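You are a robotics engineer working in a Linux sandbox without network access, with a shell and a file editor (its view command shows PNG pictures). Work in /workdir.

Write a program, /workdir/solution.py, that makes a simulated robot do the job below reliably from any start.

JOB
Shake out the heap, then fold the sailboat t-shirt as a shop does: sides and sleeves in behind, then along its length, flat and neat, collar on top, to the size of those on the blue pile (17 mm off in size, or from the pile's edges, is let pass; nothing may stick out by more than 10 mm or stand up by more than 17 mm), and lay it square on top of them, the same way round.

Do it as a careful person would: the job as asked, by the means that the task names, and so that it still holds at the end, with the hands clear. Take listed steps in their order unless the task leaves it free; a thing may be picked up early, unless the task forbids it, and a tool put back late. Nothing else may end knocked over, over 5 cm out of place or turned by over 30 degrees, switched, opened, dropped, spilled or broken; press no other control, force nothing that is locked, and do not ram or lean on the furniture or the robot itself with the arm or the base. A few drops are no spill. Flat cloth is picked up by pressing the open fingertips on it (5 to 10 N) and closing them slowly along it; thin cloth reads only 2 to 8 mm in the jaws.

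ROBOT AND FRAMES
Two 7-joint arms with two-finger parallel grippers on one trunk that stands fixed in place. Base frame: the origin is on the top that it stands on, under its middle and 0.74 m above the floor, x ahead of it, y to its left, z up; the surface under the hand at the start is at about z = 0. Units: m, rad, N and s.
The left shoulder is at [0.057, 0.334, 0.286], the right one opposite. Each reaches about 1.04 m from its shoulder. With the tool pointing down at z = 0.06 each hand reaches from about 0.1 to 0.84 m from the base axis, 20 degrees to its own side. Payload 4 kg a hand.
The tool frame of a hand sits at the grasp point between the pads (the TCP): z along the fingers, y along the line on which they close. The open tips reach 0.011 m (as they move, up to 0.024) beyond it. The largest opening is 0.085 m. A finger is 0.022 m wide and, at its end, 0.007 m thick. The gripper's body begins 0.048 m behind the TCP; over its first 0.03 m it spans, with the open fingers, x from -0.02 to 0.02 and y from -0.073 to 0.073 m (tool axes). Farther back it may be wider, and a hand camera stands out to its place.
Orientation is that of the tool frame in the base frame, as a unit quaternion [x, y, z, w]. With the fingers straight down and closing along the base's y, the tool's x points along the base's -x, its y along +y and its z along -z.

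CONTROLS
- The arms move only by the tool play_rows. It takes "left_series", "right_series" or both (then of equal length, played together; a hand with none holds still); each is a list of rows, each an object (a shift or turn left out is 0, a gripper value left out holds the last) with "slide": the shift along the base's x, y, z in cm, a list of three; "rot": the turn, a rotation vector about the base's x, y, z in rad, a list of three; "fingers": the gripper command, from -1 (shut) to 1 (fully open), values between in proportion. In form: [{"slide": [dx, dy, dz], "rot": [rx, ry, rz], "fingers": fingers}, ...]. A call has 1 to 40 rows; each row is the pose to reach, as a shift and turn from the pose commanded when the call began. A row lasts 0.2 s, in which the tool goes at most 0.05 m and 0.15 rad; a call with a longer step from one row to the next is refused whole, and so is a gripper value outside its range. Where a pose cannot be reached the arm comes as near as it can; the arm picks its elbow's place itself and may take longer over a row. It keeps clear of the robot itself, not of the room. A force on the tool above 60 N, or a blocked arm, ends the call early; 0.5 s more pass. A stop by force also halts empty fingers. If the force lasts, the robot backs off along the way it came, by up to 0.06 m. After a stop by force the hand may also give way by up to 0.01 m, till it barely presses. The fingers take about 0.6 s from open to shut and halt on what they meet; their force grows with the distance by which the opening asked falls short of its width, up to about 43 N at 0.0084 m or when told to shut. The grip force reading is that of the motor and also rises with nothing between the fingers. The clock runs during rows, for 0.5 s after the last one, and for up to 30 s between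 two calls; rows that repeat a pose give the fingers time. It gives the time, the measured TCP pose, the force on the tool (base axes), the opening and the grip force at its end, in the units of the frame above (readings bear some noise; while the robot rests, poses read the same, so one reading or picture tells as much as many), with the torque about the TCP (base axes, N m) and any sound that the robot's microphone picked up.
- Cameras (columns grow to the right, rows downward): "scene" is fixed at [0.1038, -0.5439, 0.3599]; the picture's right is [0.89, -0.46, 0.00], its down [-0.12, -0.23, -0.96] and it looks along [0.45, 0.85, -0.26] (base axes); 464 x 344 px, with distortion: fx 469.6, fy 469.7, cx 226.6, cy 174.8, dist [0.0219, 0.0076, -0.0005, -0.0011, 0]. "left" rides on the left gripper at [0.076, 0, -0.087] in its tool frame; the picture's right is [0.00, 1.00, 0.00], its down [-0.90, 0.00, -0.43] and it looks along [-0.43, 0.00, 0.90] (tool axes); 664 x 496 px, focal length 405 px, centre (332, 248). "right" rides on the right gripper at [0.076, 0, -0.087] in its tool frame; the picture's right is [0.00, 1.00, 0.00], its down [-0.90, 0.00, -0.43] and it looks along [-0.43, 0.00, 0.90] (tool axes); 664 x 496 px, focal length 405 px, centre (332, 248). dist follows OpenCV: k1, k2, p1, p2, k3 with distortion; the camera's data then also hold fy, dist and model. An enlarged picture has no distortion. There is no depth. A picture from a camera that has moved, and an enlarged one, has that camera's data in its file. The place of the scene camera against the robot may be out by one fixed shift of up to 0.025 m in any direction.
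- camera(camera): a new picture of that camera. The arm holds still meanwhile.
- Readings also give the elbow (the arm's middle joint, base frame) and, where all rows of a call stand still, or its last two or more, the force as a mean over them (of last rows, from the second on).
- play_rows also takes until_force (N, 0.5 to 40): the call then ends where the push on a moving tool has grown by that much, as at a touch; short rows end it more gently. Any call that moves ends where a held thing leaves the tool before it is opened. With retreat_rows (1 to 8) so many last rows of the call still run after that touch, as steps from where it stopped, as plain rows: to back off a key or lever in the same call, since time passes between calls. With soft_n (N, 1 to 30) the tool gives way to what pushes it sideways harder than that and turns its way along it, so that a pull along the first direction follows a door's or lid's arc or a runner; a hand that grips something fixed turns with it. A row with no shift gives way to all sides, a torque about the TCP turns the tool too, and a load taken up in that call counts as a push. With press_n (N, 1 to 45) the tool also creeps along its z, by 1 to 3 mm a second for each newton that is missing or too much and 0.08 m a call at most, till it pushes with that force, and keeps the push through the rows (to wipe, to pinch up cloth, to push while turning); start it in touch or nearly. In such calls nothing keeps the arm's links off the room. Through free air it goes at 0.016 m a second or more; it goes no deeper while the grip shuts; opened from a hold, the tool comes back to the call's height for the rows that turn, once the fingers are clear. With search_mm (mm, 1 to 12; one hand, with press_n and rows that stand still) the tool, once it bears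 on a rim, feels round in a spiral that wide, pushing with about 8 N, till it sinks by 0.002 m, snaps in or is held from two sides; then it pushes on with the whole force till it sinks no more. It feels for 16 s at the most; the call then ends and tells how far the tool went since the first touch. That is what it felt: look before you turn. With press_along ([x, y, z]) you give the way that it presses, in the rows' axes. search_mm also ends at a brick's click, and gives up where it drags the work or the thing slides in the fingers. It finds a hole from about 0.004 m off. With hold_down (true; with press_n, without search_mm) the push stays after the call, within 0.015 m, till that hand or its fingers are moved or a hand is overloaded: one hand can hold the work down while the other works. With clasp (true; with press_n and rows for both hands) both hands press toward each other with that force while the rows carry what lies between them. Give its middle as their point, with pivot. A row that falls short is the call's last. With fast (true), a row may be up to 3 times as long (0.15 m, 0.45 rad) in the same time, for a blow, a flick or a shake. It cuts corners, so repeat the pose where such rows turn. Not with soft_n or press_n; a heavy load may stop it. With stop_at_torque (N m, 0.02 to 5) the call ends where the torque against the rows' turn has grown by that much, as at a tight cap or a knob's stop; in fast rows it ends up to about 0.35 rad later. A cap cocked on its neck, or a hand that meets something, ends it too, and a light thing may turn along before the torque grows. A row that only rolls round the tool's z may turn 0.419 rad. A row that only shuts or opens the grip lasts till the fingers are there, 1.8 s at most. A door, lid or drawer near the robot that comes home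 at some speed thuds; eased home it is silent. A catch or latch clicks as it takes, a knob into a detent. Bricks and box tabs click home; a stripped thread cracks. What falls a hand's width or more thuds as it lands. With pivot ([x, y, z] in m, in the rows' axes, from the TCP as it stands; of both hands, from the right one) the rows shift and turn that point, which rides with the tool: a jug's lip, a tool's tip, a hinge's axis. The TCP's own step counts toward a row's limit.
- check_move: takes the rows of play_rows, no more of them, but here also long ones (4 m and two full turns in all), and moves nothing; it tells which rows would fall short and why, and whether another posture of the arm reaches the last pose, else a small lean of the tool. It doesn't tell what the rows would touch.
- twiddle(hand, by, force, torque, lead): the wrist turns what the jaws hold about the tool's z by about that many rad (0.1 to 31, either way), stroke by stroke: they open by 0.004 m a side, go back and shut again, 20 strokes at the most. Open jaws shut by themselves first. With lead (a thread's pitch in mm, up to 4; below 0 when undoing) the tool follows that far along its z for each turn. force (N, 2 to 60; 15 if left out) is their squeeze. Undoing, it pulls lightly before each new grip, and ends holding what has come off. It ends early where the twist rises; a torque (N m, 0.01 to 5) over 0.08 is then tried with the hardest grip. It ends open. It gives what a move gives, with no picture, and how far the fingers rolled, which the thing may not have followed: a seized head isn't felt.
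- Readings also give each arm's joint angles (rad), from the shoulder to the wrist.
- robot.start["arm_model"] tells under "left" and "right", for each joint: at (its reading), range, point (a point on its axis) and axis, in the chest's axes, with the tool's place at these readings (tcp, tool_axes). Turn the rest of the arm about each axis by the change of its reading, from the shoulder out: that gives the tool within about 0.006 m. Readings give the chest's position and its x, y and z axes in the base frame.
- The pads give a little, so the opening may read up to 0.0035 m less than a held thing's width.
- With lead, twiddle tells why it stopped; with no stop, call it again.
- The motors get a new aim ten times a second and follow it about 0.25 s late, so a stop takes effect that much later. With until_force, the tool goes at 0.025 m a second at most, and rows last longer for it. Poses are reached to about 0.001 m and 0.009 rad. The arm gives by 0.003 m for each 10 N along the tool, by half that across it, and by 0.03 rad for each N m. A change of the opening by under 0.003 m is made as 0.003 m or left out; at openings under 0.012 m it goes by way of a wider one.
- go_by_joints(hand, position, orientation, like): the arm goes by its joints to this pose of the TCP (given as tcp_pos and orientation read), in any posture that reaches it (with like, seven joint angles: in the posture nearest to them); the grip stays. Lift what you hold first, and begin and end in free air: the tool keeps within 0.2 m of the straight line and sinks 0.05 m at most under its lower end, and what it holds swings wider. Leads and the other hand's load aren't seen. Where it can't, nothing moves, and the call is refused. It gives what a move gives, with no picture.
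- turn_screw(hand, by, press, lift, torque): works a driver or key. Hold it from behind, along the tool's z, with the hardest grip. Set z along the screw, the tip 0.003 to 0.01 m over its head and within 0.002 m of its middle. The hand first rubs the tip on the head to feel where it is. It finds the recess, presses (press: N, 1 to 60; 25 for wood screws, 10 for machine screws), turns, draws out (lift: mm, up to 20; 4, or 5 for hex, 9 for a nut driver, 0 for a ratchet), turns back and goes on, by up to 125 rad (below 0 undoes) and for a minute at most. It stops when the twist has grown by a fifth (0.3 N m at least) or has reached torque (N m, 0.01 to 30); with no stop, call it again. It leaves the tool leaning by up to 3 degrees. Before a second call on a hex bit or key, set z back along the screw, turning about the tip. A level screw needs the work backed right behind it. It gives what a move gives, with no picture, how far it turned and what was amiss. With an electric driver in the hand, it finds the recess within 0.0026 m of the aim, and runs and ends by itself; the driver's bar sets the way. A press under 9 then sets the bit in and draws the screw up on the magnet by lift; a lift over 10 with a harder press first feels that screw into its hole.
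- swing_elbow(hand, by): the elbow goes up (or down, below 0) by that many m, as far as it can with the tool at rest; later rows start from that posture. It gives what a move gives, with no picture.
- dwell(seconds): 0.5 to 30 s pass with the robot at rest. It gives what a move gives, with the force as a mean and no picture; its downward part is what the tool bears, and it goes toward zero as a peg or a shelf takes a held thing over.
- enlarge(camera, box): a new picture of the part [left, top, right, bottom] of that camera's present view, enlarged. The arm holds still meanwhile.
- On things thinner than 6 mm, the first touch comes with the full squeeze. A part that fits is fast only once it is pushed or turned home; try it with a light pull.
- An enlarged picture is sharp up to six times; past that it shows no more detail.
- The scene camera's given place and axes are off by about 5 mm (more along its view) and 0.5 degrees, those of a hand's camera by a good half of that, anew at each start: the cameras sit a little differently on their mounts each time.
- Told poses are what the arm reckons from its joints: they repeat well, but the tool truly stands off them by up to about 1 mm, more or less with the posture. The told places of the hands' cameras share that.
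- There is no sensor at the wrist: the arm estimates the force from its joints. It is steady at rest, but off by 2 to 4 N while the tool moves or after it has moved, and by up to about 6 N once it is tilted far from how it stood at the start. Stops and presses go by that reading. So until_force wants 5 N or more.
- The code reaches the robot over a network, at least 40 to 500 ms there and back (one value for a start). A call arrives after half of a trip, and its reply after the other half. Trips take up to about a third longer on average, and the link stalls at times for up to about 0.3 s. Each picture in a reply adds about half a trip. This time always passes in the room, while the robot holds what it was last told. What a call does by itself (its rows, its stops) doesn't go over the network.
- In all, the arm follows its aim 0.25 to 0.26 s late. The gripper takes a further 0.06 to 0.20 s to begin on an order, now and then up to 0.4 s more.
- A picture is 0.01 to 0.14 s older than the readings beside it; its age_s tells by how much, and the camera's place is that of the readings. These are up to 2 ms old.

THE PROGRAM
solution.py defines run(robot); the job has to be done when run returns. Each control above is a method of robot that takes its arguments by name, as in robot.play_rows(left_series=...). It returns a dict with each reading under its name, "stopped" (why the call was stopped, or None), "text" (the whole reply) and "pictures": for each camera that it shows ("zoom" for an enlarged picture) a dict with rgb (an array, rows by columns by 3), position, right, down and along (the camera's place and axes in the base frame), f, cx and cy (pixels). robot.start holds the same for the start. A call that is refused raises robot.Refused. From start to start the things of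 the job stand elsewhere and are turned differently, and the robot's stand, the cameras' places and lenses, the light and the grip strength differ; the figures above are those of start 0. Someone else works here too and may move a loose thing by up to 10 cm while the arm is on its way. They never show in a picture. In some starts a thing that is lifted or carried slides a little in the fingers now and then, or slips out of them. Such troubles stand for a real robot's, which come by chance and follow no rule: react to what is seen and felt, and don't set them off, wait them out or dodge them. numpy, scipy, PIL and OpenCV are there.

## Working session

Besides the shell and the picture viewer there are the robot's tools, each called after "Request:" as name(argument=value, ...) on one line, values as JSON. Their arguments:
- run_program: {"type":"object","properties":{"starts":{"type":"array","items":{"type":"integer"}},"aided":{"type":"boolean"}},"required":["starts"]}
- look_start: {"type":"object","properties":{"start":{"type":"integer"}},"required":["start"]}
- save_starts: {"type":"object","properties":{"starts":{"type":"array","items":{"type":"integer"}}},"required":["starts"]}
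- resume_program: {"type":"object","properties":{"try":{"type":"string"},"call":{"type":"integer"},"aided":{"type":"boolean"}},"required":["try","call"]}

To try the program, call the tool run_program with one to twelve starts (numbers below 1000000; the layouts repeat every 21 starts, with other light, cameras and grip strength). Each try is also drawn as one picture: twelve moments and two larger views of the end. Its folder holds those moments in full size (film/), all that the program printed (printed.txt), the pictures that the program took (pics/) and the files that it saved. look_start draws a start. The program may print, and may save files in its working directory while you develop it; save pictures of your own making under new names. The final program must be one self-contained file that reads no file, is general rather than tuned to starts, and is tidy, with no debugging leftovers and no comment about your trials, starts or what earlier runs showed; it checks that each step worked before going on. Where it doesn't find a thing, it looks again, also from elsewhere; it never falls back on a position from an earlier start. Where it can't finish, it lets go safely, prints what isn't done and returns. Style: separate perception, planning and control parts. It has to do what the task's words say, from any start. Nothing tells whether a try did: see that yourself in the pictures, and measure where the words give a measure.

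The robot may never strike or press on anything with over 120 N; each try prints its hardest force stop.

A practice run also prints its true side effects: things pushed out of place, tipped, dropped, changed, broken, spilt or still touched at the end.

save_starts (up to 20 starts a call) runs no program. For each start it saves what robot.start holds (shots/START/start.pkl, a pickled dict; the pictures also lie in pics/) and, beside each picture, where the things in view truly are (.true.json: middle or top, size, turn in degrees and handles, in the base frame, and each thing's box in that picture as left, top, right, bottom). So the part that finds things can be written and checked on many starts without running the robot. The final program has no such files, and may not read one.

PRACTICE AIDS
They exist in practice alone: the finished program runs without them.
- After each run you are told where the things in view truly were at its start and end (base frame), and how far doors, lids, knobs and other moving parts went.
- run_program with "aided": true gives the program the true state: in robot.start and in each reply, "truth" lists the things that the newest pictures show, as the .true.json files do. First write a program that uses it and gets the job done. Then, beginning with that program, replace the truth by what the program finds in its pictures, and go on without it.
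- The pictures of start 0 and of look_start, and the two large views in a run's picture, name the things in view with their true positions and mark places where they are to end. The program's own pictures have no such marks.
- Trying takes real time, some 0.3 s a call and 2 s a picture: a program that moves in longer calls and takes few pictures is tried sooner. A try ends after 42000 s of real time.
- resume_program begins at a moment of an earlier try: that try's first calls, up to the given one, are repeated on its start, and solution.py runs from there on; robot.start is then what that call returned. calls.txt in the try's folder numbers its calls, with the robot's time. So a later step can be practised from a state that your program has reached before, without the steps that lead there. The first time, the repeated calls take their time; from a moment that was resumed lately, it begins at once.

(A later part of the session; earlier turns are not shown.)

View /workdir/view/a.png

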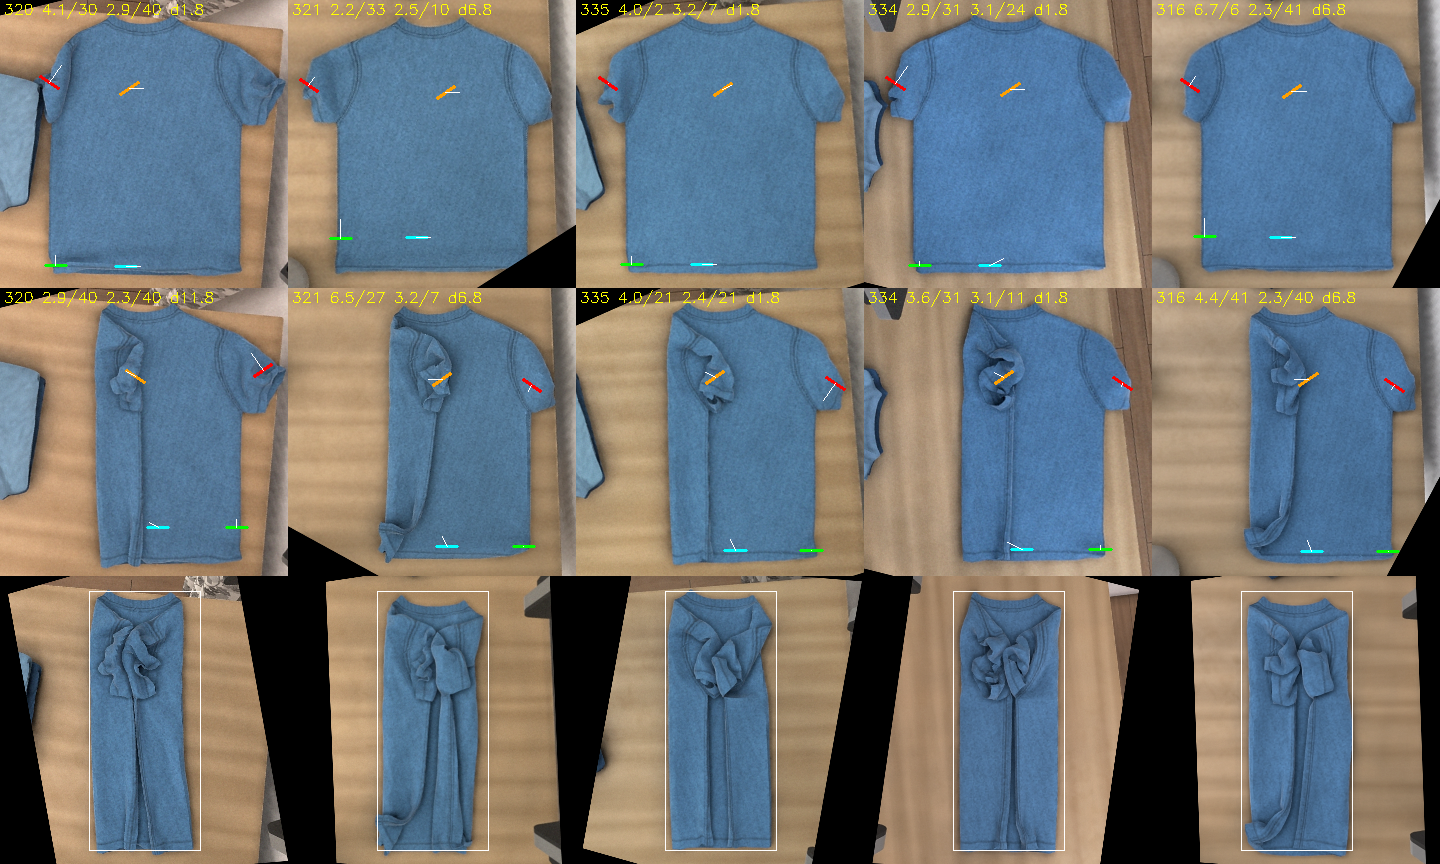

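```bash
cd /workdir; wc -l src/*.py; cat src/a_base.py
```

```text
  139 src/a_base.py
  409 src/b_perception.py
  276 src/c_space.py
  386 src/d_plan.py
  293 src/e_control.py
  315 src/f_job.py
 1818 total
import contextlib
import copy
import itertools
import re

import cv2
import numpy as np
from scipy import ndimage, spatial, stats
from scipy.spatial.transform import Rotation

HANDS = ("left", "right")
OTHER = {"left": "right", "right": "left"}
UP = np.array([0.0, 0.0, 1.0])


class Failure(Exception):
    """A step did not work; the text says what."""


class Blocked(Failure):
    """The arms cannot make a move."""


class Slipped(Failure):
    """The cloth has left a hand."""


def unit(v):
    v = np.asarray(v, float)
    return v / max(np.linalg.norm(v), 1e-9)


def along(angle):
    return np.array([np.cos(angle), np.sin(angle)])


def bearing(v):
    return float(np.arctan2(v[1], v[0]))


def left_of(v):
    return np.array([-v[1], v[0]])


def rotated(v, angle):
    return np.cos(angle) * v + np.sin(angle) * left_of(v)


def wrap(angle):
    return (angle + np.pi) % (2 * np.pi) - np.pi


# ----------------------------------------------------------------------------
# The robot's geometry
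#
# A hand's pose is [x, y, z, heading, lean x, lean y]: the place of the shut
# fingertips, the direction in which the hand camera stands out, and the tilt
# (rad) that moves the wrist that way from straight above the tips.
# ----------------------------------------------------------------------------

SHOULDER = {"left": np.array([0.06, 0.33, 0.286]), "right": np.array([0.06, -0.33, 0.286])}
UPPER_ARM, FOREARM, WRIST_TO_TCP, TCP_TO_TIP = 0.4208, 0.3143, 0.3095, 0.024
FULL_OPENING = 0.085
CAMERA_PLACE = np.array([0.076, 0.0, -0.087])
CAMERA_AXES = np.array([[0.0, 1.0, 0.0], [-0.903, 0.0, -0.43], [-0.43, 0.0, 0.903]])
# Balls that cover a hand: x, y, z in the tool frame, and radius.
HAND_BALLS = np.array([
    [0, 0, 0.005, 0.022], [0, 0.04, -0.008, 0.016], [0, -0.04, -0.008, 0.016],
    [0, 0.035, -0.05, 0.028], [0, -0.035, -0.05, 0.028],
    [0, 0, -0.10, 0.045], [0.078, 0, -0.095, 0.035], [-0.036, 0, -0.105, 0.027], [0, 0, -0.16, 0.05],
    [0.056, 0.025, -0.156, 0.026], [0.056, -0.025, -0.156, 0.026],
    [0, 0, -0.235, 0.048], [0, 0, -WRIST_TO_TCP, 0.06]])


def pose(xy, z, heading, lean=(0.0, 0.0)):
    return np.array([xy[0], xy[1], z, heading, lean[0], lean[1]], float)


def tool_frames(poses):
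    """TCP positions and orientation matrices of an array of poses."""
    poses = np.atleast_2d(poses)
    c, s, zero = np.cos(poses[:, 3]), np.sin(poses[:, 3]), np.zeros(len(poses))
    upright = np.stack([c, s, zero, s, -c, zero, zero, zero, zero - 1], 1).reshape(-1, 3, 3)
    axes = Rotation.from_rotvec(np.stack([-poses[:, 5], poses[:, 4], zero], 1)).as_matrix() @ upright
    return poses[:, :3] - TCP_TO_TIP * axes[:, :, 2], axes


def pose_of(tcp, axes, near_heading):
    """The pose of a tool frame, with the heading unwound to lie near the one given."""
    back = -axes[:, 2]
    lean = unit(back[:2]) * np.arccos(np.clip(back[2], -1, 1))
    x_axis = Rotation.from_rotvec([lean[1], -lean[0], 0]).apply(axes[:, 0])
    heading = near_heading + wrap(bearing(x_axis) - near_heading)
    return np.r_[tcp + TCP_TO_TIP * axes[:, 2], heading, lean]


class Postures:
    """An arm's elbow-up postures at an array of poses."""

    def __init__(self, hand, poses):
        poses = np.atleast_2d(poses)
        self.hand, shoulder = hand, SHOULDER[hand]
        self.tcp, self.axes = tool_frames(poses)
        self.wrist = self.tcp - WRIST_TO_TCP * self.axes[:, :, 2]
        reach = self.wrist - shoulder
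        span = np.linalg.norm(reach, axis=1)
        self.azimuth = np.arctan2(reach[:, 1], reach[:, 0])
        out = np.stack([np.cos(self.azimuth), np.sin(self.azimuth), 0 * span], 1)
        spread = np.arccos(np.clip((UPPER_ARM ** 2 + span ** 2 - FOREARM ** 2) / (2 * UPPER_ARM * span), -1, 1))
        self.pitch = np.arccos(reach[:, 2] / span) - spread
        self.bend = np.arccos(np.clip((span ** 2 - UPPER_ARM ** 2 - FOREARM ** 2) / (2 * UPPER_ARM * FOREARM), -1, 1))
        self.elbow = shoulder + UPPER_ARM * (np.sin(self.pitch)[:, None] * out + np.cos(self.pitch)[:, None] * UP)
        slope = (self.pitch + self.bend)[:, None]
        across = np.cross(UP, out)
        forearm = np.stack([np.cos(slope) * out - np.sin(slope) * UP, across,
                            np.sin(slope) * out + np.cos(slope) * UP], 1)
        local = forearm @ self.axes
        self.twist = np.arctan2(local[:, 1, 2], local[:, 0, 2])
        self.flex = np.arccos(np.clip(local[:, 2, 2], -1, 1))
        plain_roll = poses[:, 3] - self.azimuth
        self.roll = plain_roll + wrap(np.arctan2(local[:, 2, 1], local[:, 2, 0]) - plain_roll)
        # Room left to the nearest limit, in metres; a radian counts as 0.2 m.
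        self.slack = np.min([span - 0.25, 0.724 - span, 0.2 * (2.0 - self.flex), 0.2 * (self.flex - 0.2),
                             0.2 * (2.85 - np.abs(self.roll)), 0.2 * (2.4 - np.abs(self.azimuth)),
                             0.2 * (2.0 - np.abs(self.twist)), 0.1 * (self.pitch - 0.1)], axis=0)

    def joints(self):
        """Joint angles of the first posture."""
        side = -1 if self.hand == "left" else 1
        return [float(a[0]) for a in (side * self.azimuth, self.pitch, 0 * self.pitch, self.bend,
                                      -side * self.twist, self.flex, side * self.roll)]

    def balls(self):
        """Centres (pose, ball, xyz) and radii of balls that cover the hand, then the arm."""
        hand = self.tcp[:, None] + np.einsum("nij,kj->nki", self.axes, HAND_BALLS[:, :3])
        shoulder = SHOULDER[self.hand]
        arm = [self.wrist + t * (self.elbow - self.wrist) for t in (0.25, 0.5, 0.75, 1.0)]
        arm += [shoulder + t * (self.elbow - shoulder) for t in (0.75, 0.5, 0.25)]
        return np.concatenate([hand, np.stack(arm, 1)], 1), np.r_[HAND_BALLS[:, 3], [0.055] * len(arm)]
```

```bash
cd /workdir; cat src/b_perception.py | head -520
```

```text
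# ----------------------------------------------------------------------------
# Perception
#
# Pictures are redrawn as maps seen from straight above, and colours are read
# as log ratios against the table's wood, which takes out light and colour cast.
# ----------------------------------------------------------------------------

CELL = 0.002
MAP_ORIGIN = np.array([-0.06, -0.76])
MAP_SIZE = (540, 760)
BLUE_GREY, BLUE_CLOTH, BLUE_DEEP = 0.27, 0.68, 0.97
RELIEF_BIAS, ROUNDED_EDGE, SHADED_RIM = 0.003, 0.011, 0.006
SHIRT_WIDTH, SHIRT_LENGTH = 0.32, 0.44


def to_cell(xy):
    return (np.asarray(xy)[..., :2] - MAP_ORIGIN) / CELL


def to_world(cell):
    return np.asarray(cell) * CELL + MAP_ORIGIN


def disc(radius):
    n = 2 * int(round(radius / CELL)) + 1
    return cv2.getStructuringElement(cv2.MORPH_ELLIPSE, (n, n))


def opened(mask, radius):
    return cv2.morphologyEx(mask.astype(np.uint8), cv2.MORPH_OPEN, disc(radius)) > 0


def closed(mask, radius):
    return cv2.morphologyEx(mask.astype(np.uint8), cv2.MORPH_CLOSE, disc(radius)) > 0


def grown(mask, radius):
    return cv2.dilate(mask.astype(np.uint8), disc(radius)) > 0


def largest_part(mask):
    count, labels, sizes, _ = cv2.connectedComponentsWithStats(mask.astype(np.uint8), connectivity=4)
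    if count < 2:
        return np.zeros(mask.shape, bool)
    return labels == 1 + np.argmax(sizes[1:, cv2.CC_STAT_AREA])


def polygon_mask(points):
    mask = np.zeros(MAP_SIZE[::-1], np.uint8)
    cv2.fillPoly(mask, [np.round(to_cell(points) * 16).astype(np.int32)], 1, shift=4)
    return mask > 0


def area_of(mask):
    return mask.sum() * CELL ** 2


def points_of(mask):
    return to_world(np.argwhere(mask)[:, ::-1])


def outline_of(mask):
    """The outer border of a mask, counterclockwise."""
    contours, _ = cv2.findContours(mask.astype(np.uint8), cv2.RETR_EXTERNAL, cv2.CHAIN_APPROX_NONE)
    contour = max(contours, key=cv2.contourArea)
    return to_world(contour[::1 if cv2.contourArea(contour, True) > 0 else -1, 0])


def read_map(values, xy):
    """A map's values at points, interpolated."""
    cell = to_cell(xy)
    return ndimage.map_coordinates(values.astype(np.float32, copy=False), [cell[..., 1], cell[..., 0]], order=1)


def clear_of_fingers(x, y):
    """Whether a hand camera's ray (right and down, per unit depth) passes the open fingers."""
    return (y < 0.16) | ((np.abs(x) < 0.28) & (y < 0.55))


class View:
    """A hand camera's picture: blueness, greenness and brightness against the table."""

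    def __init__(self, picture):
        self.f, self.centre = picture["f"], np.array([picture["cx"], picture["cy"]])
        self.place = np.array(picture["position"], float)
        self.axes = np.array([picture["right"], picture["down"], picture["along"]], float)
        self.lens = np.array([[self.f, 0, self.centre[0]], [0, picture.get("fy", self.f), self.centre[1]], [0, 0, 1]])
        rgb = np.asarray(picture["rgb"], np.float32)
        if picture.get("dist") is not None:
            rgb = cv2.undistort(rgb, self.lens, np.array(picture["dist"], float))
        red, green, blue = cv2.split(np.log(cv2.GaussianBlur(rgb, (0, 0), 0.8) + 1))
        rows, columns = np.indices(red.shape)
        free = clear_of_fingers((columns - self.centre[0]) / self.f, (rows - self.centre[1]) / self.f)
        self.layers = np.dstack([blue - red, green - 0.6 * red - 0.4 * blue, green, free]).astype(np.float32)
        weave = (red + green + blue - cv2.GaussianBlur(red + green + blue, (0, 0), 5)) / 3
        self.weave = free * weave / np.sqrt(cv2.GaussianBlur(weave ** 2, (0, 0), 5) + 2e-5)

    def wood_colour(self):
        """The colour of the table between the arms, or None if too little of it shows."""
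        blue, green, bright, seen = self.from_above()
        near = seen & polygon_mask(np.array([[0.07, -0.25], [0.33, -0.25], [0.33, 0.25], [0.07, 0.25]]))
        if area_of(near) < 0.02:
            return None
        near &= blue < np.percentile(blue[near], 10) + 0.15
        return np.array([np.median(layer[near]) for layer in (blue, green, bright)], np.float32)

    def balance(self, wood):
        self.layers[:, :, :3] -= wood
        return self

    def redrawn(self, layers, origin, cell, size, height):
        plane = np.column_stack([[cell, 0, 0], [0, cell, 0], np.r_[origin, height] - self.place])
        return cv2.warpPerspective(layers, self.lens @ self.axes @ plane, size, flags=cv2.INTER_LINEAR | cv2.WARP_INVERSE_MAP)

    def from_above(self, height=0.0):
        """Maps of blueness, greenness, brightness and what is in view, for a level plane."""
        step = self.f * CELL / (self.place[2] - height)
        layers = cv2.GaussianBlur(self.layers, (0, 0), 0.35 * step) if step > 1.8 else self.layers
        blue, green, bright, seen = cv2.split(self.redrawn(layers, MAP_ORIGIN, CELL, MAP_SIZE, height))
        return blue, green, bright, seen > 0.99

    def cast(self, xy, height, onto=0.0):
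        """Where points at a height appear in the map of another plane."""
        return self.place[:2] + (xy - self.place[:2]) * (self.place[2] - onto) / (self.place[2] - height)


class Table:
    """The table top: its edges, and which of them have a wall behind."""

    def __init__(self, views):
        votes = {kind: np.zeros(MAP_SIZE[::-1], np.int16) for kind in ("wood", "cloth", "grey", "other")}
        for view in views:
            blue, green, _, seen = view.from_above()
            wood = (blue < BLUE_GREY) & (cv2.GaussianBlur(green, (0, 0), 2) > -0.028)
            grey = (blue >= BLUE_GREY) & (blue < BLUE_CLOTH)
            cloth = blue >= BLUE_CLOTH
            for kind, mask in (("wood", wood), ("cloth", cloth), ("grey", grey), ("other", ~(wood | grey | cloth))):
                votes[kind] += mask & seen
        wood = opened(votes["wood"] > votes["other"], 0.012)
        top = largest_part(wood | grown(opened(votes["cloth"] > 0, 0.012), 0.01)) & wood
        if area_of(top) < 0.1:
            raise Failure("the table was not found")
        hull = cv2.convexHull(to_cell(outline_of(closed(top, 0.03) | top)).astype(np.float32))
        hull = cv2.convexHull(np.vstack([hull[:, 0], to_cell(points_of(top)[::50])]).astype(np.float32))
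        self.corners = to_world(cv2.approxPolyDP(hull, 0.006 / CELL, True)[:, 0].astype(float))
        self.mask = polygon_mask(self.corners)
        edges, walls = [], []
        for a, b in zip(self.corners, np.roll(self.corners, -1, 0)):
            outward = -left_of(unit(b - a))
            edges.append(np.r_[outward, outward @ a])
            beyond = np.linspace(a, b, 40) + 0.04 * outward
            grey, other = (read_map(votes[kind], beyond).sum() for kind in ("grey", "other"))
            if np.linalg.norm(b - a) > 0.3 and outward[0] > -0.5 and grey > 2 * other + 15:
                walls.append(edges[-1])
        self.edges, self.walls = np.array(edges), np.array(walls).reshape(-1, 3)

    def inside(self, xy):
        """Distance of points from the nearest edge, negative off the table."""
        return np.min(self.edges[:, 2] - xy[..., :2] @ self.edges[:, :2].T, axis=-1)


class Box:
    """A rectangle in the plane with a collar end: x runs across it and y towards the collar."""

    def __init__(self, centre, angle, width, length, height=0.0):
        self.centre, self.angle = np.asarray(centre, float), angle
        self.width, self.length, self.height = width, length, height
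        self.up = along(angle)
        self.right = -left_of(self.up)

    def at(self, x, y):
        return self.centre + np.multiply.outer(x, self.right) + np.multiply.outer(y, self.up)

    def local(self, xy):
        d = np.asarray(xy)[..., :2] - self.centre
        return np.stack([d @ self.right, d @ self.up], -1)

    def shifted(self, shift):
        return Box(self.centre + shift, self.angle, self.width, self.length, self.height)

    def corners(self, margin=0.0):
        x, y = self.width / 2 + margin, self.length / 2 + margin
        return self.at(np.array([x, -x, -x, x]), np.array([y, y, -y, -y]))

    def distance(self, xy):
        """Distance of points from the rectangle, negative within it."""
        d = np.abs(self.local(xy)) - [self.width / 2, self.length / 2]
        return np.linalg.norm(np.maximum(d, 0), axis=-1) + np.minimum(d.max(-1), 0)


def fit_box(mask, near_angle):
    """The rectangle round a folded shirt, with its axis midway between the two long sides."""
    border, angle = outline_of(mask), near_angle
    for _ in range(3):
        box = Box(border.mean(0), angle, 0, 0)
        x, y = box.local(border).T
        middle = np.abs(y - (y.max() + y.min()) / 2) < 0.33 * np.ptp(y)
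        slopes = [np.polyfit(y[middle & side], x[middle & side], 1)[0] for side in (x < 0, x > 0)]
        angle -= np.arctan(np.mean(slopes))
    box = Box(box.centre, angle, 0, 0)
    local = box.local(border)
    low, high = local.min(0) - CELL / 2, local.max(0) + CELL / 2
    return Box(box.at(*(low + high) / 2), angle, *(high - low))


def relief(views, places):
    """The surface's height at places, from where the weave matches in two views; NaN where it does not."""
    origin, cell, heights = places.min(0) - 0.01, 0.001, np.arange(0.0, 0.11, 0.001)
    columns, rows = np.round((places - origin) / cell).astype(int).T
    size = (int(columns.max()) + 10, int(rows.max()) + 10)
    matches = []
    for height in heights:
        a, b = (view.redrawn(view.weave, origin, cell, size, height) for view in views)
        ab, aa, bb = (cv2.GaussianBlur(product, (0, 0), 4)[rows, columns] for product in (a * b, a * a, b * b))
        matches.append(ab / np.sqrt(aa * bb + 1e-3))
    best, found = np.max(matches, axis=0), heights[np.argmax(matches, axis=0)]
    rival = np.where(np.abs(heights[:, None] - found) > 0.008, matches, 0.0).max(0)
    return np.where((best > 0.6) & (best > rival + 0.12), found, np.nan)


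def pile_top(view, height):
    """The pale shirt on top of the pile, and whether all of it is in view."""
    blue, _, bright, seen = view.from_above(height)
    pale = seen & (blue > BLUE_CLOTH) & (blue < BLUE_DEEP)
    core = largest_part(opened(pale, 0.012))
    if area_of(core) < 0.008:
        return core, False
    edge = seen & (blue > 0.45) & (blue < BLUE_DEEP) & (bright > np.median(bright[core]) - 0.4)
    top = ndimage.binary_fill_holes(largest_part(opened(edge & grown(core, 0.012), 0.004)))
    return top, bool(seen[grown(top, 0.006)].all())


def fit_pile(views):
    """The pile as a Box, from two views of it from above; None if they do not show it whole."""
    top, whole = pile_top(views[0], 0.03)
    if not whole or area_of(top) < 0.02:
        return None
    heights = relief(views, points_of(~grown(~top, 0.025))[::7])
    if np.isfinite(heights).mean() < 0.2:
        return None
    height = float(np.nanmedian(heights)) + RELIEF_BIAS
    top, _ = pile_top(views[0], height - ROUNDED_EDGE)
    _, sides, degrees = cv2.minAreaRect(to_cell(outline_of(top)).astype(np.float32))
    box = fit_box(top, np.radians(degrees + (90 if sides[0] < sides[1] else 0)))
    y = box.local(points_of(top))[:, 1]
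    collar_ahead = np.sum(y > box.length / 2 - 0.02) < np.sum(y < 0.02 - box.length / 2)
    return Box(box.centre, wrap(box.angle + (0 if collar_ahead else np.pi)),
               box.width + SHADED_RIM, box.length + SHADED_RIM, height)


class Cloth:
    """The shirt as one view shows it: its silhouette on a level plane, and its print."""

    def __init__(self, view, table, pile, height=0.004):
        self.height = height
        self.blue, green, self.bright, seen = view.from_above(height)
        behind_pile = np.zeros_like(seen)
        if height < pile.height:
            rim = pile.corners(0.019)
            shadow = np.vstack([view.cast(rim, z, height) for z in (0.0, pile.height)])
            behind_pile = polygon_mask(cv2.convexHull(shadow.astype(np.float32))[:, 0])
        self.seen = seen.copy()
        seen &= grown(table.mask, 0.05)
        deep = seen & (self.blue > BLUE_DEEP)
        core = opened(deep & ~behind_pile, 0.008) | opened(deep, 0.024)
        level = np.median(self.bright[core]) if core.any() else 0.0
        over_pile = opened(deep & (self.bright > level - 0.45), 0.006)
        plain = seen & (self.blue > 0.6) & ~behind_pile | over_pile & behind_pile if height < pile.height else deep
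        vivid = seen & ((green < -0.15) | ((self.blue < -0.4) & (green > 0.08)))
        body = opened(plain | vivid & grown(core, 0.04), 0.002) & (grown(core, 0.04) | behind_pile)
        body = largest_part(opened(closed(body, 0.006), 0.003))
        self.mask = ndimage.binary_fill_holes(body)
        self.print = opened(self.mask & vivid, 0.002)
        self.area = area_of(self.mask)
        self.found = self.area > 0.008
        self.face_up = area_of(self.print) > 0.0004
        self.whole = False
        if self.found:
            self.whole = bool(self.seen[grown(self.mask, 0.006)].all())
            self.outline = outline_of(self.mask)
            self.centre = points_of(self.mask).mean(0)

    def edge(self, start, direction, farthest=0.4):
        """How far the cloth reaches from a point on it in a direction."""
        steps = np.arange(0, farthest, 0.001)
        off = np.flatnonzero(read_map(self.mask, start + steps[:, None] * direction) < 0.5)
        return steps[off[0]] if len(off) else farthest

    def inside_edge(self, start, direction, inset):
        """The point that lies inset from the cloth's edge, on the way from start in a direction."""
        return start + (self.edge(start, direction) - inset) * direction

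    def reaches(self, frame, side, heights):
        """How far the cloth reaches from a frame's middle line to one side, at heights along it."""
        return np.array([self.edge(frame.at(0.0, y), side * frame.right) for y in heights])

    def changes(self, view, place):
        """Round a place: the share of the cloth that a close view no longer shows, and of the bare top now covered."""
        blue, _, _, seen = view.from_above(self.height)
        near = seen & polygon_mask(place + 0.04 * along(np.arange(12) * np.pi / 6).T)
        cloth, bare = near & ~grown(~self.mask, 0.006), near & ~grown(self.mask, 0.006)
        return (blue[cloth] < 0.6).sum() / (cloth.sum() + 10), (blue[bare] > BLUE_DEEP).sum() / (bare.sum() + 10)


def footprint(cloths):
    """What lies on the table in all views, without the parts that only stand in the way of one."""
    mask = np.ones(MAP_SIZE[::-1], bool)
    for cloth in cloths:
        mask &= cloth.mask | ~cloth.seen
    return largest_part(opened(mask & np.any([cloth.mask for cloth in cloths], axis=0), 0.004))


def far_ends(mask):
    """The two points of a shape that lie farthest apart."""
    border = outline_of(mask)
    distances = np.linalg.norm(border[:, None] - border, axis=-1)
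    return border[list(np.unravel_index(np.argmax(distances), distances.shape))]


def spot_near(mask, point, inset):
    """The middle of the cloth around a point of its border, moved to lie inset from that point."""
    cloth = points_of(mask)
    middle = cloth[np.linalg.norm(cloth - point, axis=1) < 0.05].mean(0)
    return point + inset * unit(middle - point)


def corner_of(cloth, direction, inset):
    """The point of the cloth that lies farthest in a direction, moved inwards by inset."""
    reach = cloth.outline @ unit(direction)
    return cloth.outline[reach > reach.max() - 0.002].mean(0) - inset * unit(direction)


def find_hem(cloth):
    """A straight edge as wide as the shirt, with square corners: those corners and the way from it into the cloth."""
    found = []
    for angle in np.radians(np.arange(0, 360, 10)):
        up = along(angle)
        right, left = (corner_of(cloth, side * left_of(up) - up, 0.0) for side in (-1, 1))
        width = np.linalg.norm(right - left)
        frame = Box((right + left) / 2, bearing(left_of(right - left)), 0, 0)
        if abs(wrap(frame.angle - angle)) > 0.15 or not SHIRT_WIDTH - 0.06 < width < SHIRT_WIDTH + 0.03:
            continue
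        hem = [cloth.edge(frame.at(x, 0.05), -frame.up) - 0.05 for x in np.linspace(-0.11, 0.11, 9)]
        sides = np.array([cloth.reaches(frame, side, (0.04, 0.07, 0.1)) for side in (1, -1)]) - width / 2
        found.append((np.abs(hem).mean() + 0.5 * np.abs(sides).mean(), frame))
    misfit, frame = min(found, key=lambda item: item[0], default=(1.0, None))
    if misfit > 0.031:
        return None
    return [corner_of(cloth, side * frame.right - frame.up, 0.008) for side in (1, -1)], frame.up


def fit_body(cloth, near_angle, straight=0.19):
    """A shirt that lies flat, as a Box from hem to collar; its sides are straight up to that far from the hem."""
    angle = near_angle
    for _ in range(4):
        frame = Box(cloth.centre, angle, 0, 0)
        x, y = frame.local(cloth.outline).T
        hem = np.median(y[(np.abs(x) < 0.07) & (y < 0)])
        heights = hem + np.linspace(0.03, straight, 17)
        right, left = (cloth.reaches(frame, side, heights) for side in (1, -1))
        angle -= np.arctan(stats.theilslopes((right - left) / 2, heights)[0])
    middle = np.median(right - left) / 2
    top = y[np.abs(x - middle) < 0.08].max()
    return Box(frame.at(middle, (hem + top) / 2), frame.angle, np.median(right + left), top - hem + CELL)


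def lies_flat(cloth, body):
    """Whether the silhouette is that of the whole body, with the collar in the middle."""
    shoulders = [cloth.edge(body.at(x, 0.0), body.up) - body.length / 2 for x in (-0.11, 0.11)]
    chest = [cloth.reaches(body, side, (0.0, 0.06, 0.12)).min() for side in (1, -1)]
    return (abs(body.width - SHIRT_WIDTH) < 0.02 and abs(body.length - SHIRT_LENGTH) < 0.022
            and min(shoulders) > -0.06 and abs(shoulders[0] - shoulders[1]) < 0.022 and min(chest) > 0.14)


class Stack:
    """The shirt on the pile, from two views: how far its edges lie beyond the pile's, and how high its parts stand."""

    def __init__(self, views, table, pile):
        self.cloth = Cloth(views[0], table, pile, pile.height + 0.017)
        if not self.cloth.found:
            raise Failure("the shirt was not seen on the pile")
        x, y = pile.local(self.cloth.outline).T
        self.overhang = np.array([x.max(), -x.min(), y.max(), -y.min()]) - np.repeat([pile.width, pile.length], 2) / 2
        self.places = points_of(~grown(~self.cloth.mask, 0.008))[::3]
        heights = relief(views, self.places)
        self.places, heights = self.places[np.isfinite(heights)], heights[np.isfinite(heights)]
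        near = spatial.cKDTree(self.places).query(self.places, 12)[1]
        self.top = np.median(heights)
        self.rise = np.median(heights[near], axis=1) - self.top

    def bumps(self, least):
        """The highest place that rises by more than least, and the next one a hand's width from it."""
        high = self.places[np.argsort(-self.rise)[:np.sum(self.rise > least)]]
        return [*high[:1], *high[np.linalg.norm(high - high[:1], axis=1) > 0.11][:1]]

    def lies_off(self):
        """Whether an edge is near or past what is let pass, and would be better with the shirt laid anew."""
        return np.abs(self.overhang).max() > 0.014 and np.abs(np.diff(self.overhang.reshape(2, 2))).max() > 0.014

    def faults(self):
        """What is amiss, in words."""
        size = self.overhang.reshape(2, 2).sum(1)
        checks = {"the print is not on top": not self.cloth.face_up,
                  "it is not the size of the pile": np.abs(size).max() > 0.017,
                  "it is not square on the pile": np.abs(self.overhang).max() > 0.017,
                  "a part of it stands up": self.rise.max() > 0.017}
        return [fault for fault, found in checks.items() if found]
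```

```bash
cd /workdir; cat src/c_space.py
```

```text
# ----------------------------------------------------------------------------
# Planning: free space, ways through it, and places to look from
#
# A path is an array of poses; a move is a dict of equally long paths by hand.
# ----------------------------------------------------------------------------

POSTS = np.array([[0.06, 0.33, 0.055, 0.34], [0.06, -0.33, 0.055, 0.34], [-0.01, 0.0, 0.05, 0.9]])  # x, y, radius, top
UNSEEN_WALLS = np.array([[1.0, 0.0, 0.53], [0.0, 1.0, 0.52], [0.0, -1.0, 0.52]])  # allowed for until the table is known
MARGIN, SITE_MARGIN, EXTRA_MARGIN = 0.012, 0.02, 0.023
ARM_ROOM = 0.03  # between a working arm and a waiting one
EXTRA_LEANS = np.array([np.zeros(2)] + [r * along(a) for r in (0.2, 0.4, 0.6, 0.85) for a in np.arange(8) * np.pi / 4])
BASELINE = 0.11
SIGHT_TILT = 0.26  # from the fingers to the middle of what the hand camera sees past them


def raised(poses, dz):
    return poses + np.array([0, 0, dz, 0, 0, 0])


def turned(poses, angle):
    return poses + np.array([0, 0, 0, angle, 0, 0])


def in_steps(move, step, turn):
    """The move cut into rows no longer than step (m) and turn (rad), and each row's place along the old paths."""
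    counts = 1
    for path in move.values():
        change = np.diff(path, axis=0)
        angles = np.abs(change[:, 3]) + np.linalg.norm(change[:, 4:], axis=1)
        lengths = np.linalg.norm(change[:, :3], axis=1) + TCP_TO_TIP * np.linalg.norm(change[:, 4:], axis=1)
        counts = np.maximum(counts, np.ceil(np.maximum(lengths / step, angles / turn)).astype(int))
    places = np.concatenate([k + np.arange(1, n + 1) / n for k, n in enumerate(counts)])
    knots = np.arange(len(counts) + 1)
    return {hand: np.column_stack([np.interp(places, knots, column) for column in np.transpose(path)])
            for hand, path in move.items()}, places


def arm_gap(one, other):
    """The room between two arms' balls, pose by pose."""
    (a, a_radii), (b, b_radii) = one, other
    return (np.linalg.norm(a[:, :, None] - b[:, None], axis=-1) - a_radii[:, None] - b_radii).min((1, 2))


def shortage(room):
    """The cost of having next to no room."""
    return 1500 * max(0.0, 0.003 - room)


class Space:
    """Tells how much room the arms have among the table, the walls, the pile and the robot itself."""

    def __init__(self):
        self.table = None
        self.pile = None
        self.margin = MARGIN
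        self.side_lean = 0.6

    def but(self, **changes):
        """A copy with another pile, margin, or limit to how far a pinching hand leans sideways."""
        other = copy.copy(self)
        vars(other).update(changes)
        return other

    def from_walls(self, xy):
        walls = self.table.walls if self.table else UNSEEN_WALLS
        return np.min(walls[:, 2] - xy[..., :2] @ walls[:, :2].T, axis=-1, initial=1.0)

    def room(self, hand, poses):
        """Room to spare at each pose (negative where it won't do), and the arm's balls."""
        arm = Postures(hand, poses)
        centres, radii = arm.balls()
        n = len(HAND_BALLS)
        beside = np.linalg.norm(centres[:, :n, None, :2] - POSTS[:, :2], axis=-1) - POSTS[:, 2]
        posts = np.maximum(beside, centres[:, :n, None, 2] - POSTS[:, 3]).min(-1) - radii[:n]
        walls = self.from_walls(centres) - radii
        room = [arm.slack, posts.min(1), (centres[:, 3:n, 2] - radii[3:n]).min(1) + 0.01,
                walls[:, :n].min(1) + 0.005, walls[:, n + 2:].min(1) - 0.06]
        if self.table is not None:
            room.append(self.table.inside(centres[:, :n]).min(1) + 0.08)
        if self.pile is not None:
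            apart = np.maximum(self.pile.distance(centres[:, 1:n]) - 0.01, centres[:, 1:n, 2] - self.pile.height)
            room.append((apart - radii[1:n]).min(1) + 0.01)
        return np.min(room, axis=0), (centres, radii)

    def pair_room(self, pairs):
        """Room to spare with both hands at each pair of poses."""
        (left, left_balls), (right, right_balls) = (self.room(hand, pairs[:, k]) for k, hand in enumerate(HANDS))
        return np.min([left, right, arm_gap(left_balls, right_balls)], axis=0)

    def leaned(self, hand, path, beside=None):
        """The path leant as little as gives the arm room (beside another arm's balls): cost, path, room, balls."""
        count, kinds = len(path), len(EXTRA_LEANS)
        extra = np.tile(EXTRA_LEANS, (count, 1, 1))
        extra[0] = np.outer(np.linspace(-1, 1, kinds), self.side_lean * along(path[0, 3]))  # both fingertips have to touch
        options = path[:, None] + np.pad(extra, ((0, 0), (0, 0), (4, 0)))
        room, (centres, radii) = self.room(hand, options.reshape(-1, 6))
        if beside is not None:
            room = np.minimum(room, arm_gap((centres, radii), (np.repeat(beside[0], kinds, 0), beside[1])))
        room = room.reshape(count, kinds)
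        low = np.clip(1.3 - path[:, 2:3] / 0.15, 0.2, 1.0)
        cost = 300 * np.clip(self.margin - room, 0, None) + 2 * low * (extra ** 2).sum(-1)
        total, back = cost[0], []
        for k in range(1, count):
            ways = total[:, None] + 2 * ((extra[k - 1][:, None] - extra[k]) ** 2).sum(-1)
            back.append(ways.argmin(0))
            total = ways.min(0) + cost[k]
        picks = [int(total.argmin())]
        for step in back[::-1]:
            picks.insert(0, step[picks[0]])
        chosen = np.arange(count), picks
        return total.min(), options[chosen], room[chosen].min(), (centres.reshape(count, kinds, -1, 3)[chosen], radii)

    def ways_round(self, hand, path):
        """The path with the gripper put round either way (it grips alike after a half turn), leant to fit."""
        roll = Postures(hand, path).roll
        middle = np.round(-(roll.max() + roll.min()) / 2 / np.pi)
        options = []
        for halves in (middle - 1, middle, middle + 1):
            farthest = np.abs(roll + halves * np.pi).max()
            if farthest < 3.7 or halves == middle:
                plain = turned(path, halves * np.pi)
                cost, *rest = self.leaned(hand, plain)
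                options.append((cost + 0.05 * farthest, *rest, plain))
        return options

    def fit(self, paths, wanted=1, limit=np.inf, known=None):
        """The best ways to give one or two paths to the hands: cost, move, and which path each hand takes.

        Pairs that cannot cost less than limit are left out; known keeps the work on single paths between calls.
        """
        known = {} if known is None else known

        def ways(hand, path):
            key = hand, path.tobytes(), self.side_lean
            known[key] = known.get(key) or self.ways_round(hand, path)
            return known[key]

        if len(paths) == 1:
            found = [(cost + shortage(min(room, self.aside(hand, path)[1] - ARM_ROOM)), {hand: path}, {hand: 0})
                     for hand in HANDS for cost, path, room, _, _ in ways(hand, paths[0])]
            return sorted(found, key=lambda item: item[0])[:wanted]
        pairs = [(pair[0][0] + pair[1][0] + shortage(min(pair[0][2], pair[1][2])), pair, order) for order in ((0, 1), (1, 0))
                 for pair in itertools.product(*(ways(hand, paths[k]) for hand, k in zip(HANDS, order)))]
        found = []
        for least, pair, order in sorted(pairs, key=lambda item: item[0]):
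            if least >= (found[wanted - 1][0] if len(found) >= wanted else limit):
                break
            fits = [option[:4] for option in pair]
            if arm_gap(fits[0][3], fits[1][3]).min() < self.margin:
                for k in (0, 1, 0):
                    fits[k] = self.leaned(HANDS[k], pair[k][4], fits[1 - k][3])
            move = {hand: fitted[1] for hand, fitted in zip(HANDS, fits)}
            rows, _ = in_steps({hand: np.vstack([path[0], path]) for hand, path in move.items()}, 0.04, 0.2)
            room = self.pair_room(np.stack([rows[hand] for hand in HANDS], 1)).min()
            crossed = np.max(move["right"][:, 1] - move["left"][:, 1])
            cost = fits[0][0] + fits[1][0] + shortage(room) + 30 * max(0.0, crossed - 0.03)
            found = sorted(found + [(cost, move, dict(zip(HANDS, order)))], key=lambda item: item[0])
        return found[:wanted]

    def parks(self, hand):
        """Poses in which a hand waits, the one farthest from the other arm first."""
        side = 1 if hand == "left" else -1
        poses = np.array([pose(SHOULDER[hand][:2] + reach * along(side * a), z, side * a) for z in (0.17, 0.34)
                          for a in (0.6, 0.2, -0.2, -0.45, -0.7, -1.0) for reach in (0.41, 0.34, 0.54)])
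        room = self.room(hand, poses)[0]
        return poses[room >= min(0.01, room.max())]

    def aside(self, busy, path, *preferred):
        """Where the other hand waits while one follows a path, and the room that this leaves between the arms."""
        options = np.array([*preferred, *self.parks(OTHER[busy])])
        (waiting, radii), (working, _) = Postures(OTHER[busy], options).balls(), Postures(busy, path).balls()
        gaps = arm_gap((waiting, radii), (working.reshape(1, -1, 3), np.tile(radii, len(path))))
        best = np.argmax(np.minimum(gaps, 0.08))
        return options[best], gaps[best]

    def way(self, start, goal, margin, seed):
        """A list of pairs of poses by which both empty hands get from one pair to another, or None.

        Where the straight way is blocked, trees of free ways are grown from both ends until they meet.
        """
        ends = np.array([start, goal])
        tightness = self.pair_room(ends) - 0.004

        def distance(a, b):
            return np.abs((a - b) * [1, 1, 1, 0.15, 0.25, 0.25]).max((-1, -2))

        def advance(a, b):
            rows = np.linspace(a, b, int(distance(a, b) / 0.02) + 2)
            needed = np.minimum(tightness + 0.05 * distance(rows[:, None], ends), margin).min(1)
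            blocked = np.flatnonzero(self.pair_room(rows) < needed)
            return rows[max(blocked[0] - 2, 0)] if len(blocked) else b

        def grow(tree, target):
            branch = tree[int(np.argmin(distance(np.array([branch[-1] for branch in tree]), target)))]
            tree.append(branch + [advance(branch[-1], target)])
            return tree[-1]

        random = np.random.default_rng(seed)
        trees, target = ([[start]], [[goal]]), goal
        for attempt in range(1500):
            first = grow(trees[attempt % 2], target)
            second = grow(trees[1 - attempt % 2], first[-1])
            if second[-1] is first[-1]:
                break
            target = start + random.random((2, 1)).round() * (goal - start)
            moved = random.random((2, 1)) < 0.7
            target = target + moved * random.normal(0, [0.15, 0.15, 0.12, 0.7, 0.25, 0.25], (2, 6))
            target[:, 2] = np.maximum(target[:, 2], ends[:, :, 2].min())
        else:
            return None
        route = (first + second[-2::-1])[::-1 if attempt % 2 else 1]
        for _ in range(2):
            route = [p for a, b in zip(route, route[1:]) for p in np.linspace(a, b, 4)[:-1]] + route[-1:]
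            short, k = route[:1], 0
            while k < len(route) - 1:
                k = next((n for n in range(len(route) - 1, k + 1, -1) if advance(route[k], route[n]) is route[n]), k + 1)
                short.append(route[k])
            route = short
        return route

    def step_aside(self, poses, hand):
        """A pose a short way beside a hand's, from which its camera gets a second view."""
        options = [{**poses, hand: poses[hand] + np.r_[BASELINE * along(poses[hand][3] + angle), 0, 0, 0, 0]}
                   for angle in (np.pi / 2, -np.pi / 2, 0.0, np.pi)]
        room = self.pair_room(np.array([[option[name] for name in HANDS] for option in options]))
        return options[np.argmax(room.clip(max=0.02))][hand]

    def lookouts(self, hand, points, now, height):
        """Poses from which the hand's camera sees the points, best first, with the camera's places."""
        target = (points.min(0) + points.max(0)) / 2
        offsets = [np.zeros(2)] + [r * along(a) for r in (0.1, 0.2, 0.3, 0.42) for a in np.arange(8) * np.pi / 4]
        grid = np.array([[*(target[:2] + offset), height + rise, heading] for offset in offsets
                         for rise in (0.0, 0.06, 0.12, 0.18) for heading in np.arange(-6, 6) * np.pi / 6])
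        place = grid[:, :3]
        aim = target - place
        slant = np.arctan2(np.linalg.norm(aim[:, :2], axis=1), -aim[:, 2])
        lean = -SIGHT_TILT * along(grid[:, 3]).T - aim[:, :2] * (slant / (np.linalg.norm(aim[:, :2], axis=1) + 1e-9))[:, None]
        poses = np.column_stack([grid, lean])
        tcp, axes = tool_frames(poses)
        poses[:, :3] += place - (tcp + axes @ CAMERA_PLACE)
        poses[:, 3] -= 2 * np.pi * np.round(Postures(hand, poses).roll / (2 * np.pi))
        room, (centres, radii) = self.room(hand, poses)
        rays = (points[None] - place[:, None]) @ axes @ CAMERA_AXES.T
        x, y = rays[..., 0] / rays[..., 2], rays[..., 1] / rays[..., 2]
        missed = 1 - ((np.abs(x) < 0.76) & (y > -0.57) & clear_of_fingers(x * 1.05, y + 0.02)).mean(1)
        cost = (10 * missed + (missed > 0) + slant + 1.5 * (place[:, 2] - height) + 0.04 * np.abs(poses[:, 3] - now[3])
                + 0.1 * np.linalg.norm(poses[:, 4:], axis=1) - 0.5 * place[:, 1] * SHOULDER[hand][1] - 5 * room.clip(max=0.03))
        order = [k for k in np.argsort(cost) if room[k] > 0.012]
        return [(cost[k], poses[k], place[k], (centres[k:k + 1], radii)) for k in order]

    def viewpoints(self, points, now, height, pair):
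        """Poses for both hands to look at the points, and the hands that look (two, apart, if pair), best first."""
        def hides(place, balls):
            centres, radii = balls[0][0], balls[1]
            rays = points - place
            share = np.clip((centres - place) @ rays.T / (rays ** 2).sum(1), 0, 1)
            distance = np.linalg.norm(place + share[..., None] * rays - centres[:, None], axis=-1)
            return (distance < radii[:, None] + 0.015).any()

        lookouts = {hand: self.lookouts(hand, points, now[hand], height) for hand in HANDS}
        ranked = sorted(((item, hand) for hand in HANDS for item in lookouts[hand][:40]), key=lambda e: e[0][0])
        for (_, first, place, balls), hand in ranked:
            other = OTHER[hand]
            if pair:
                for _, second, there, its_balls in lookouts[other][:250]:
                    if (np.linalg.norm(there[:2] - place[:2]) > 0.19 and arm_gap(balls, its_balls)[0] > 0.06
                            and not hides(place, its_balls) and not hides(there, balls)):
                        return {hand: first, other: second}, [hand, other]
            else:
                for rest in (now[other], *self.parks(other)):
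                    its_balls = Postures(other, rest).balls()
                    if rest[2] > 0.15 and arm_gap(balls, its_balls)[0] > 0.14 and not hides(place, its_balls):
                        return {hand: first, other: rest}, [hand]
        raise Failure("no place to look from was found")
```

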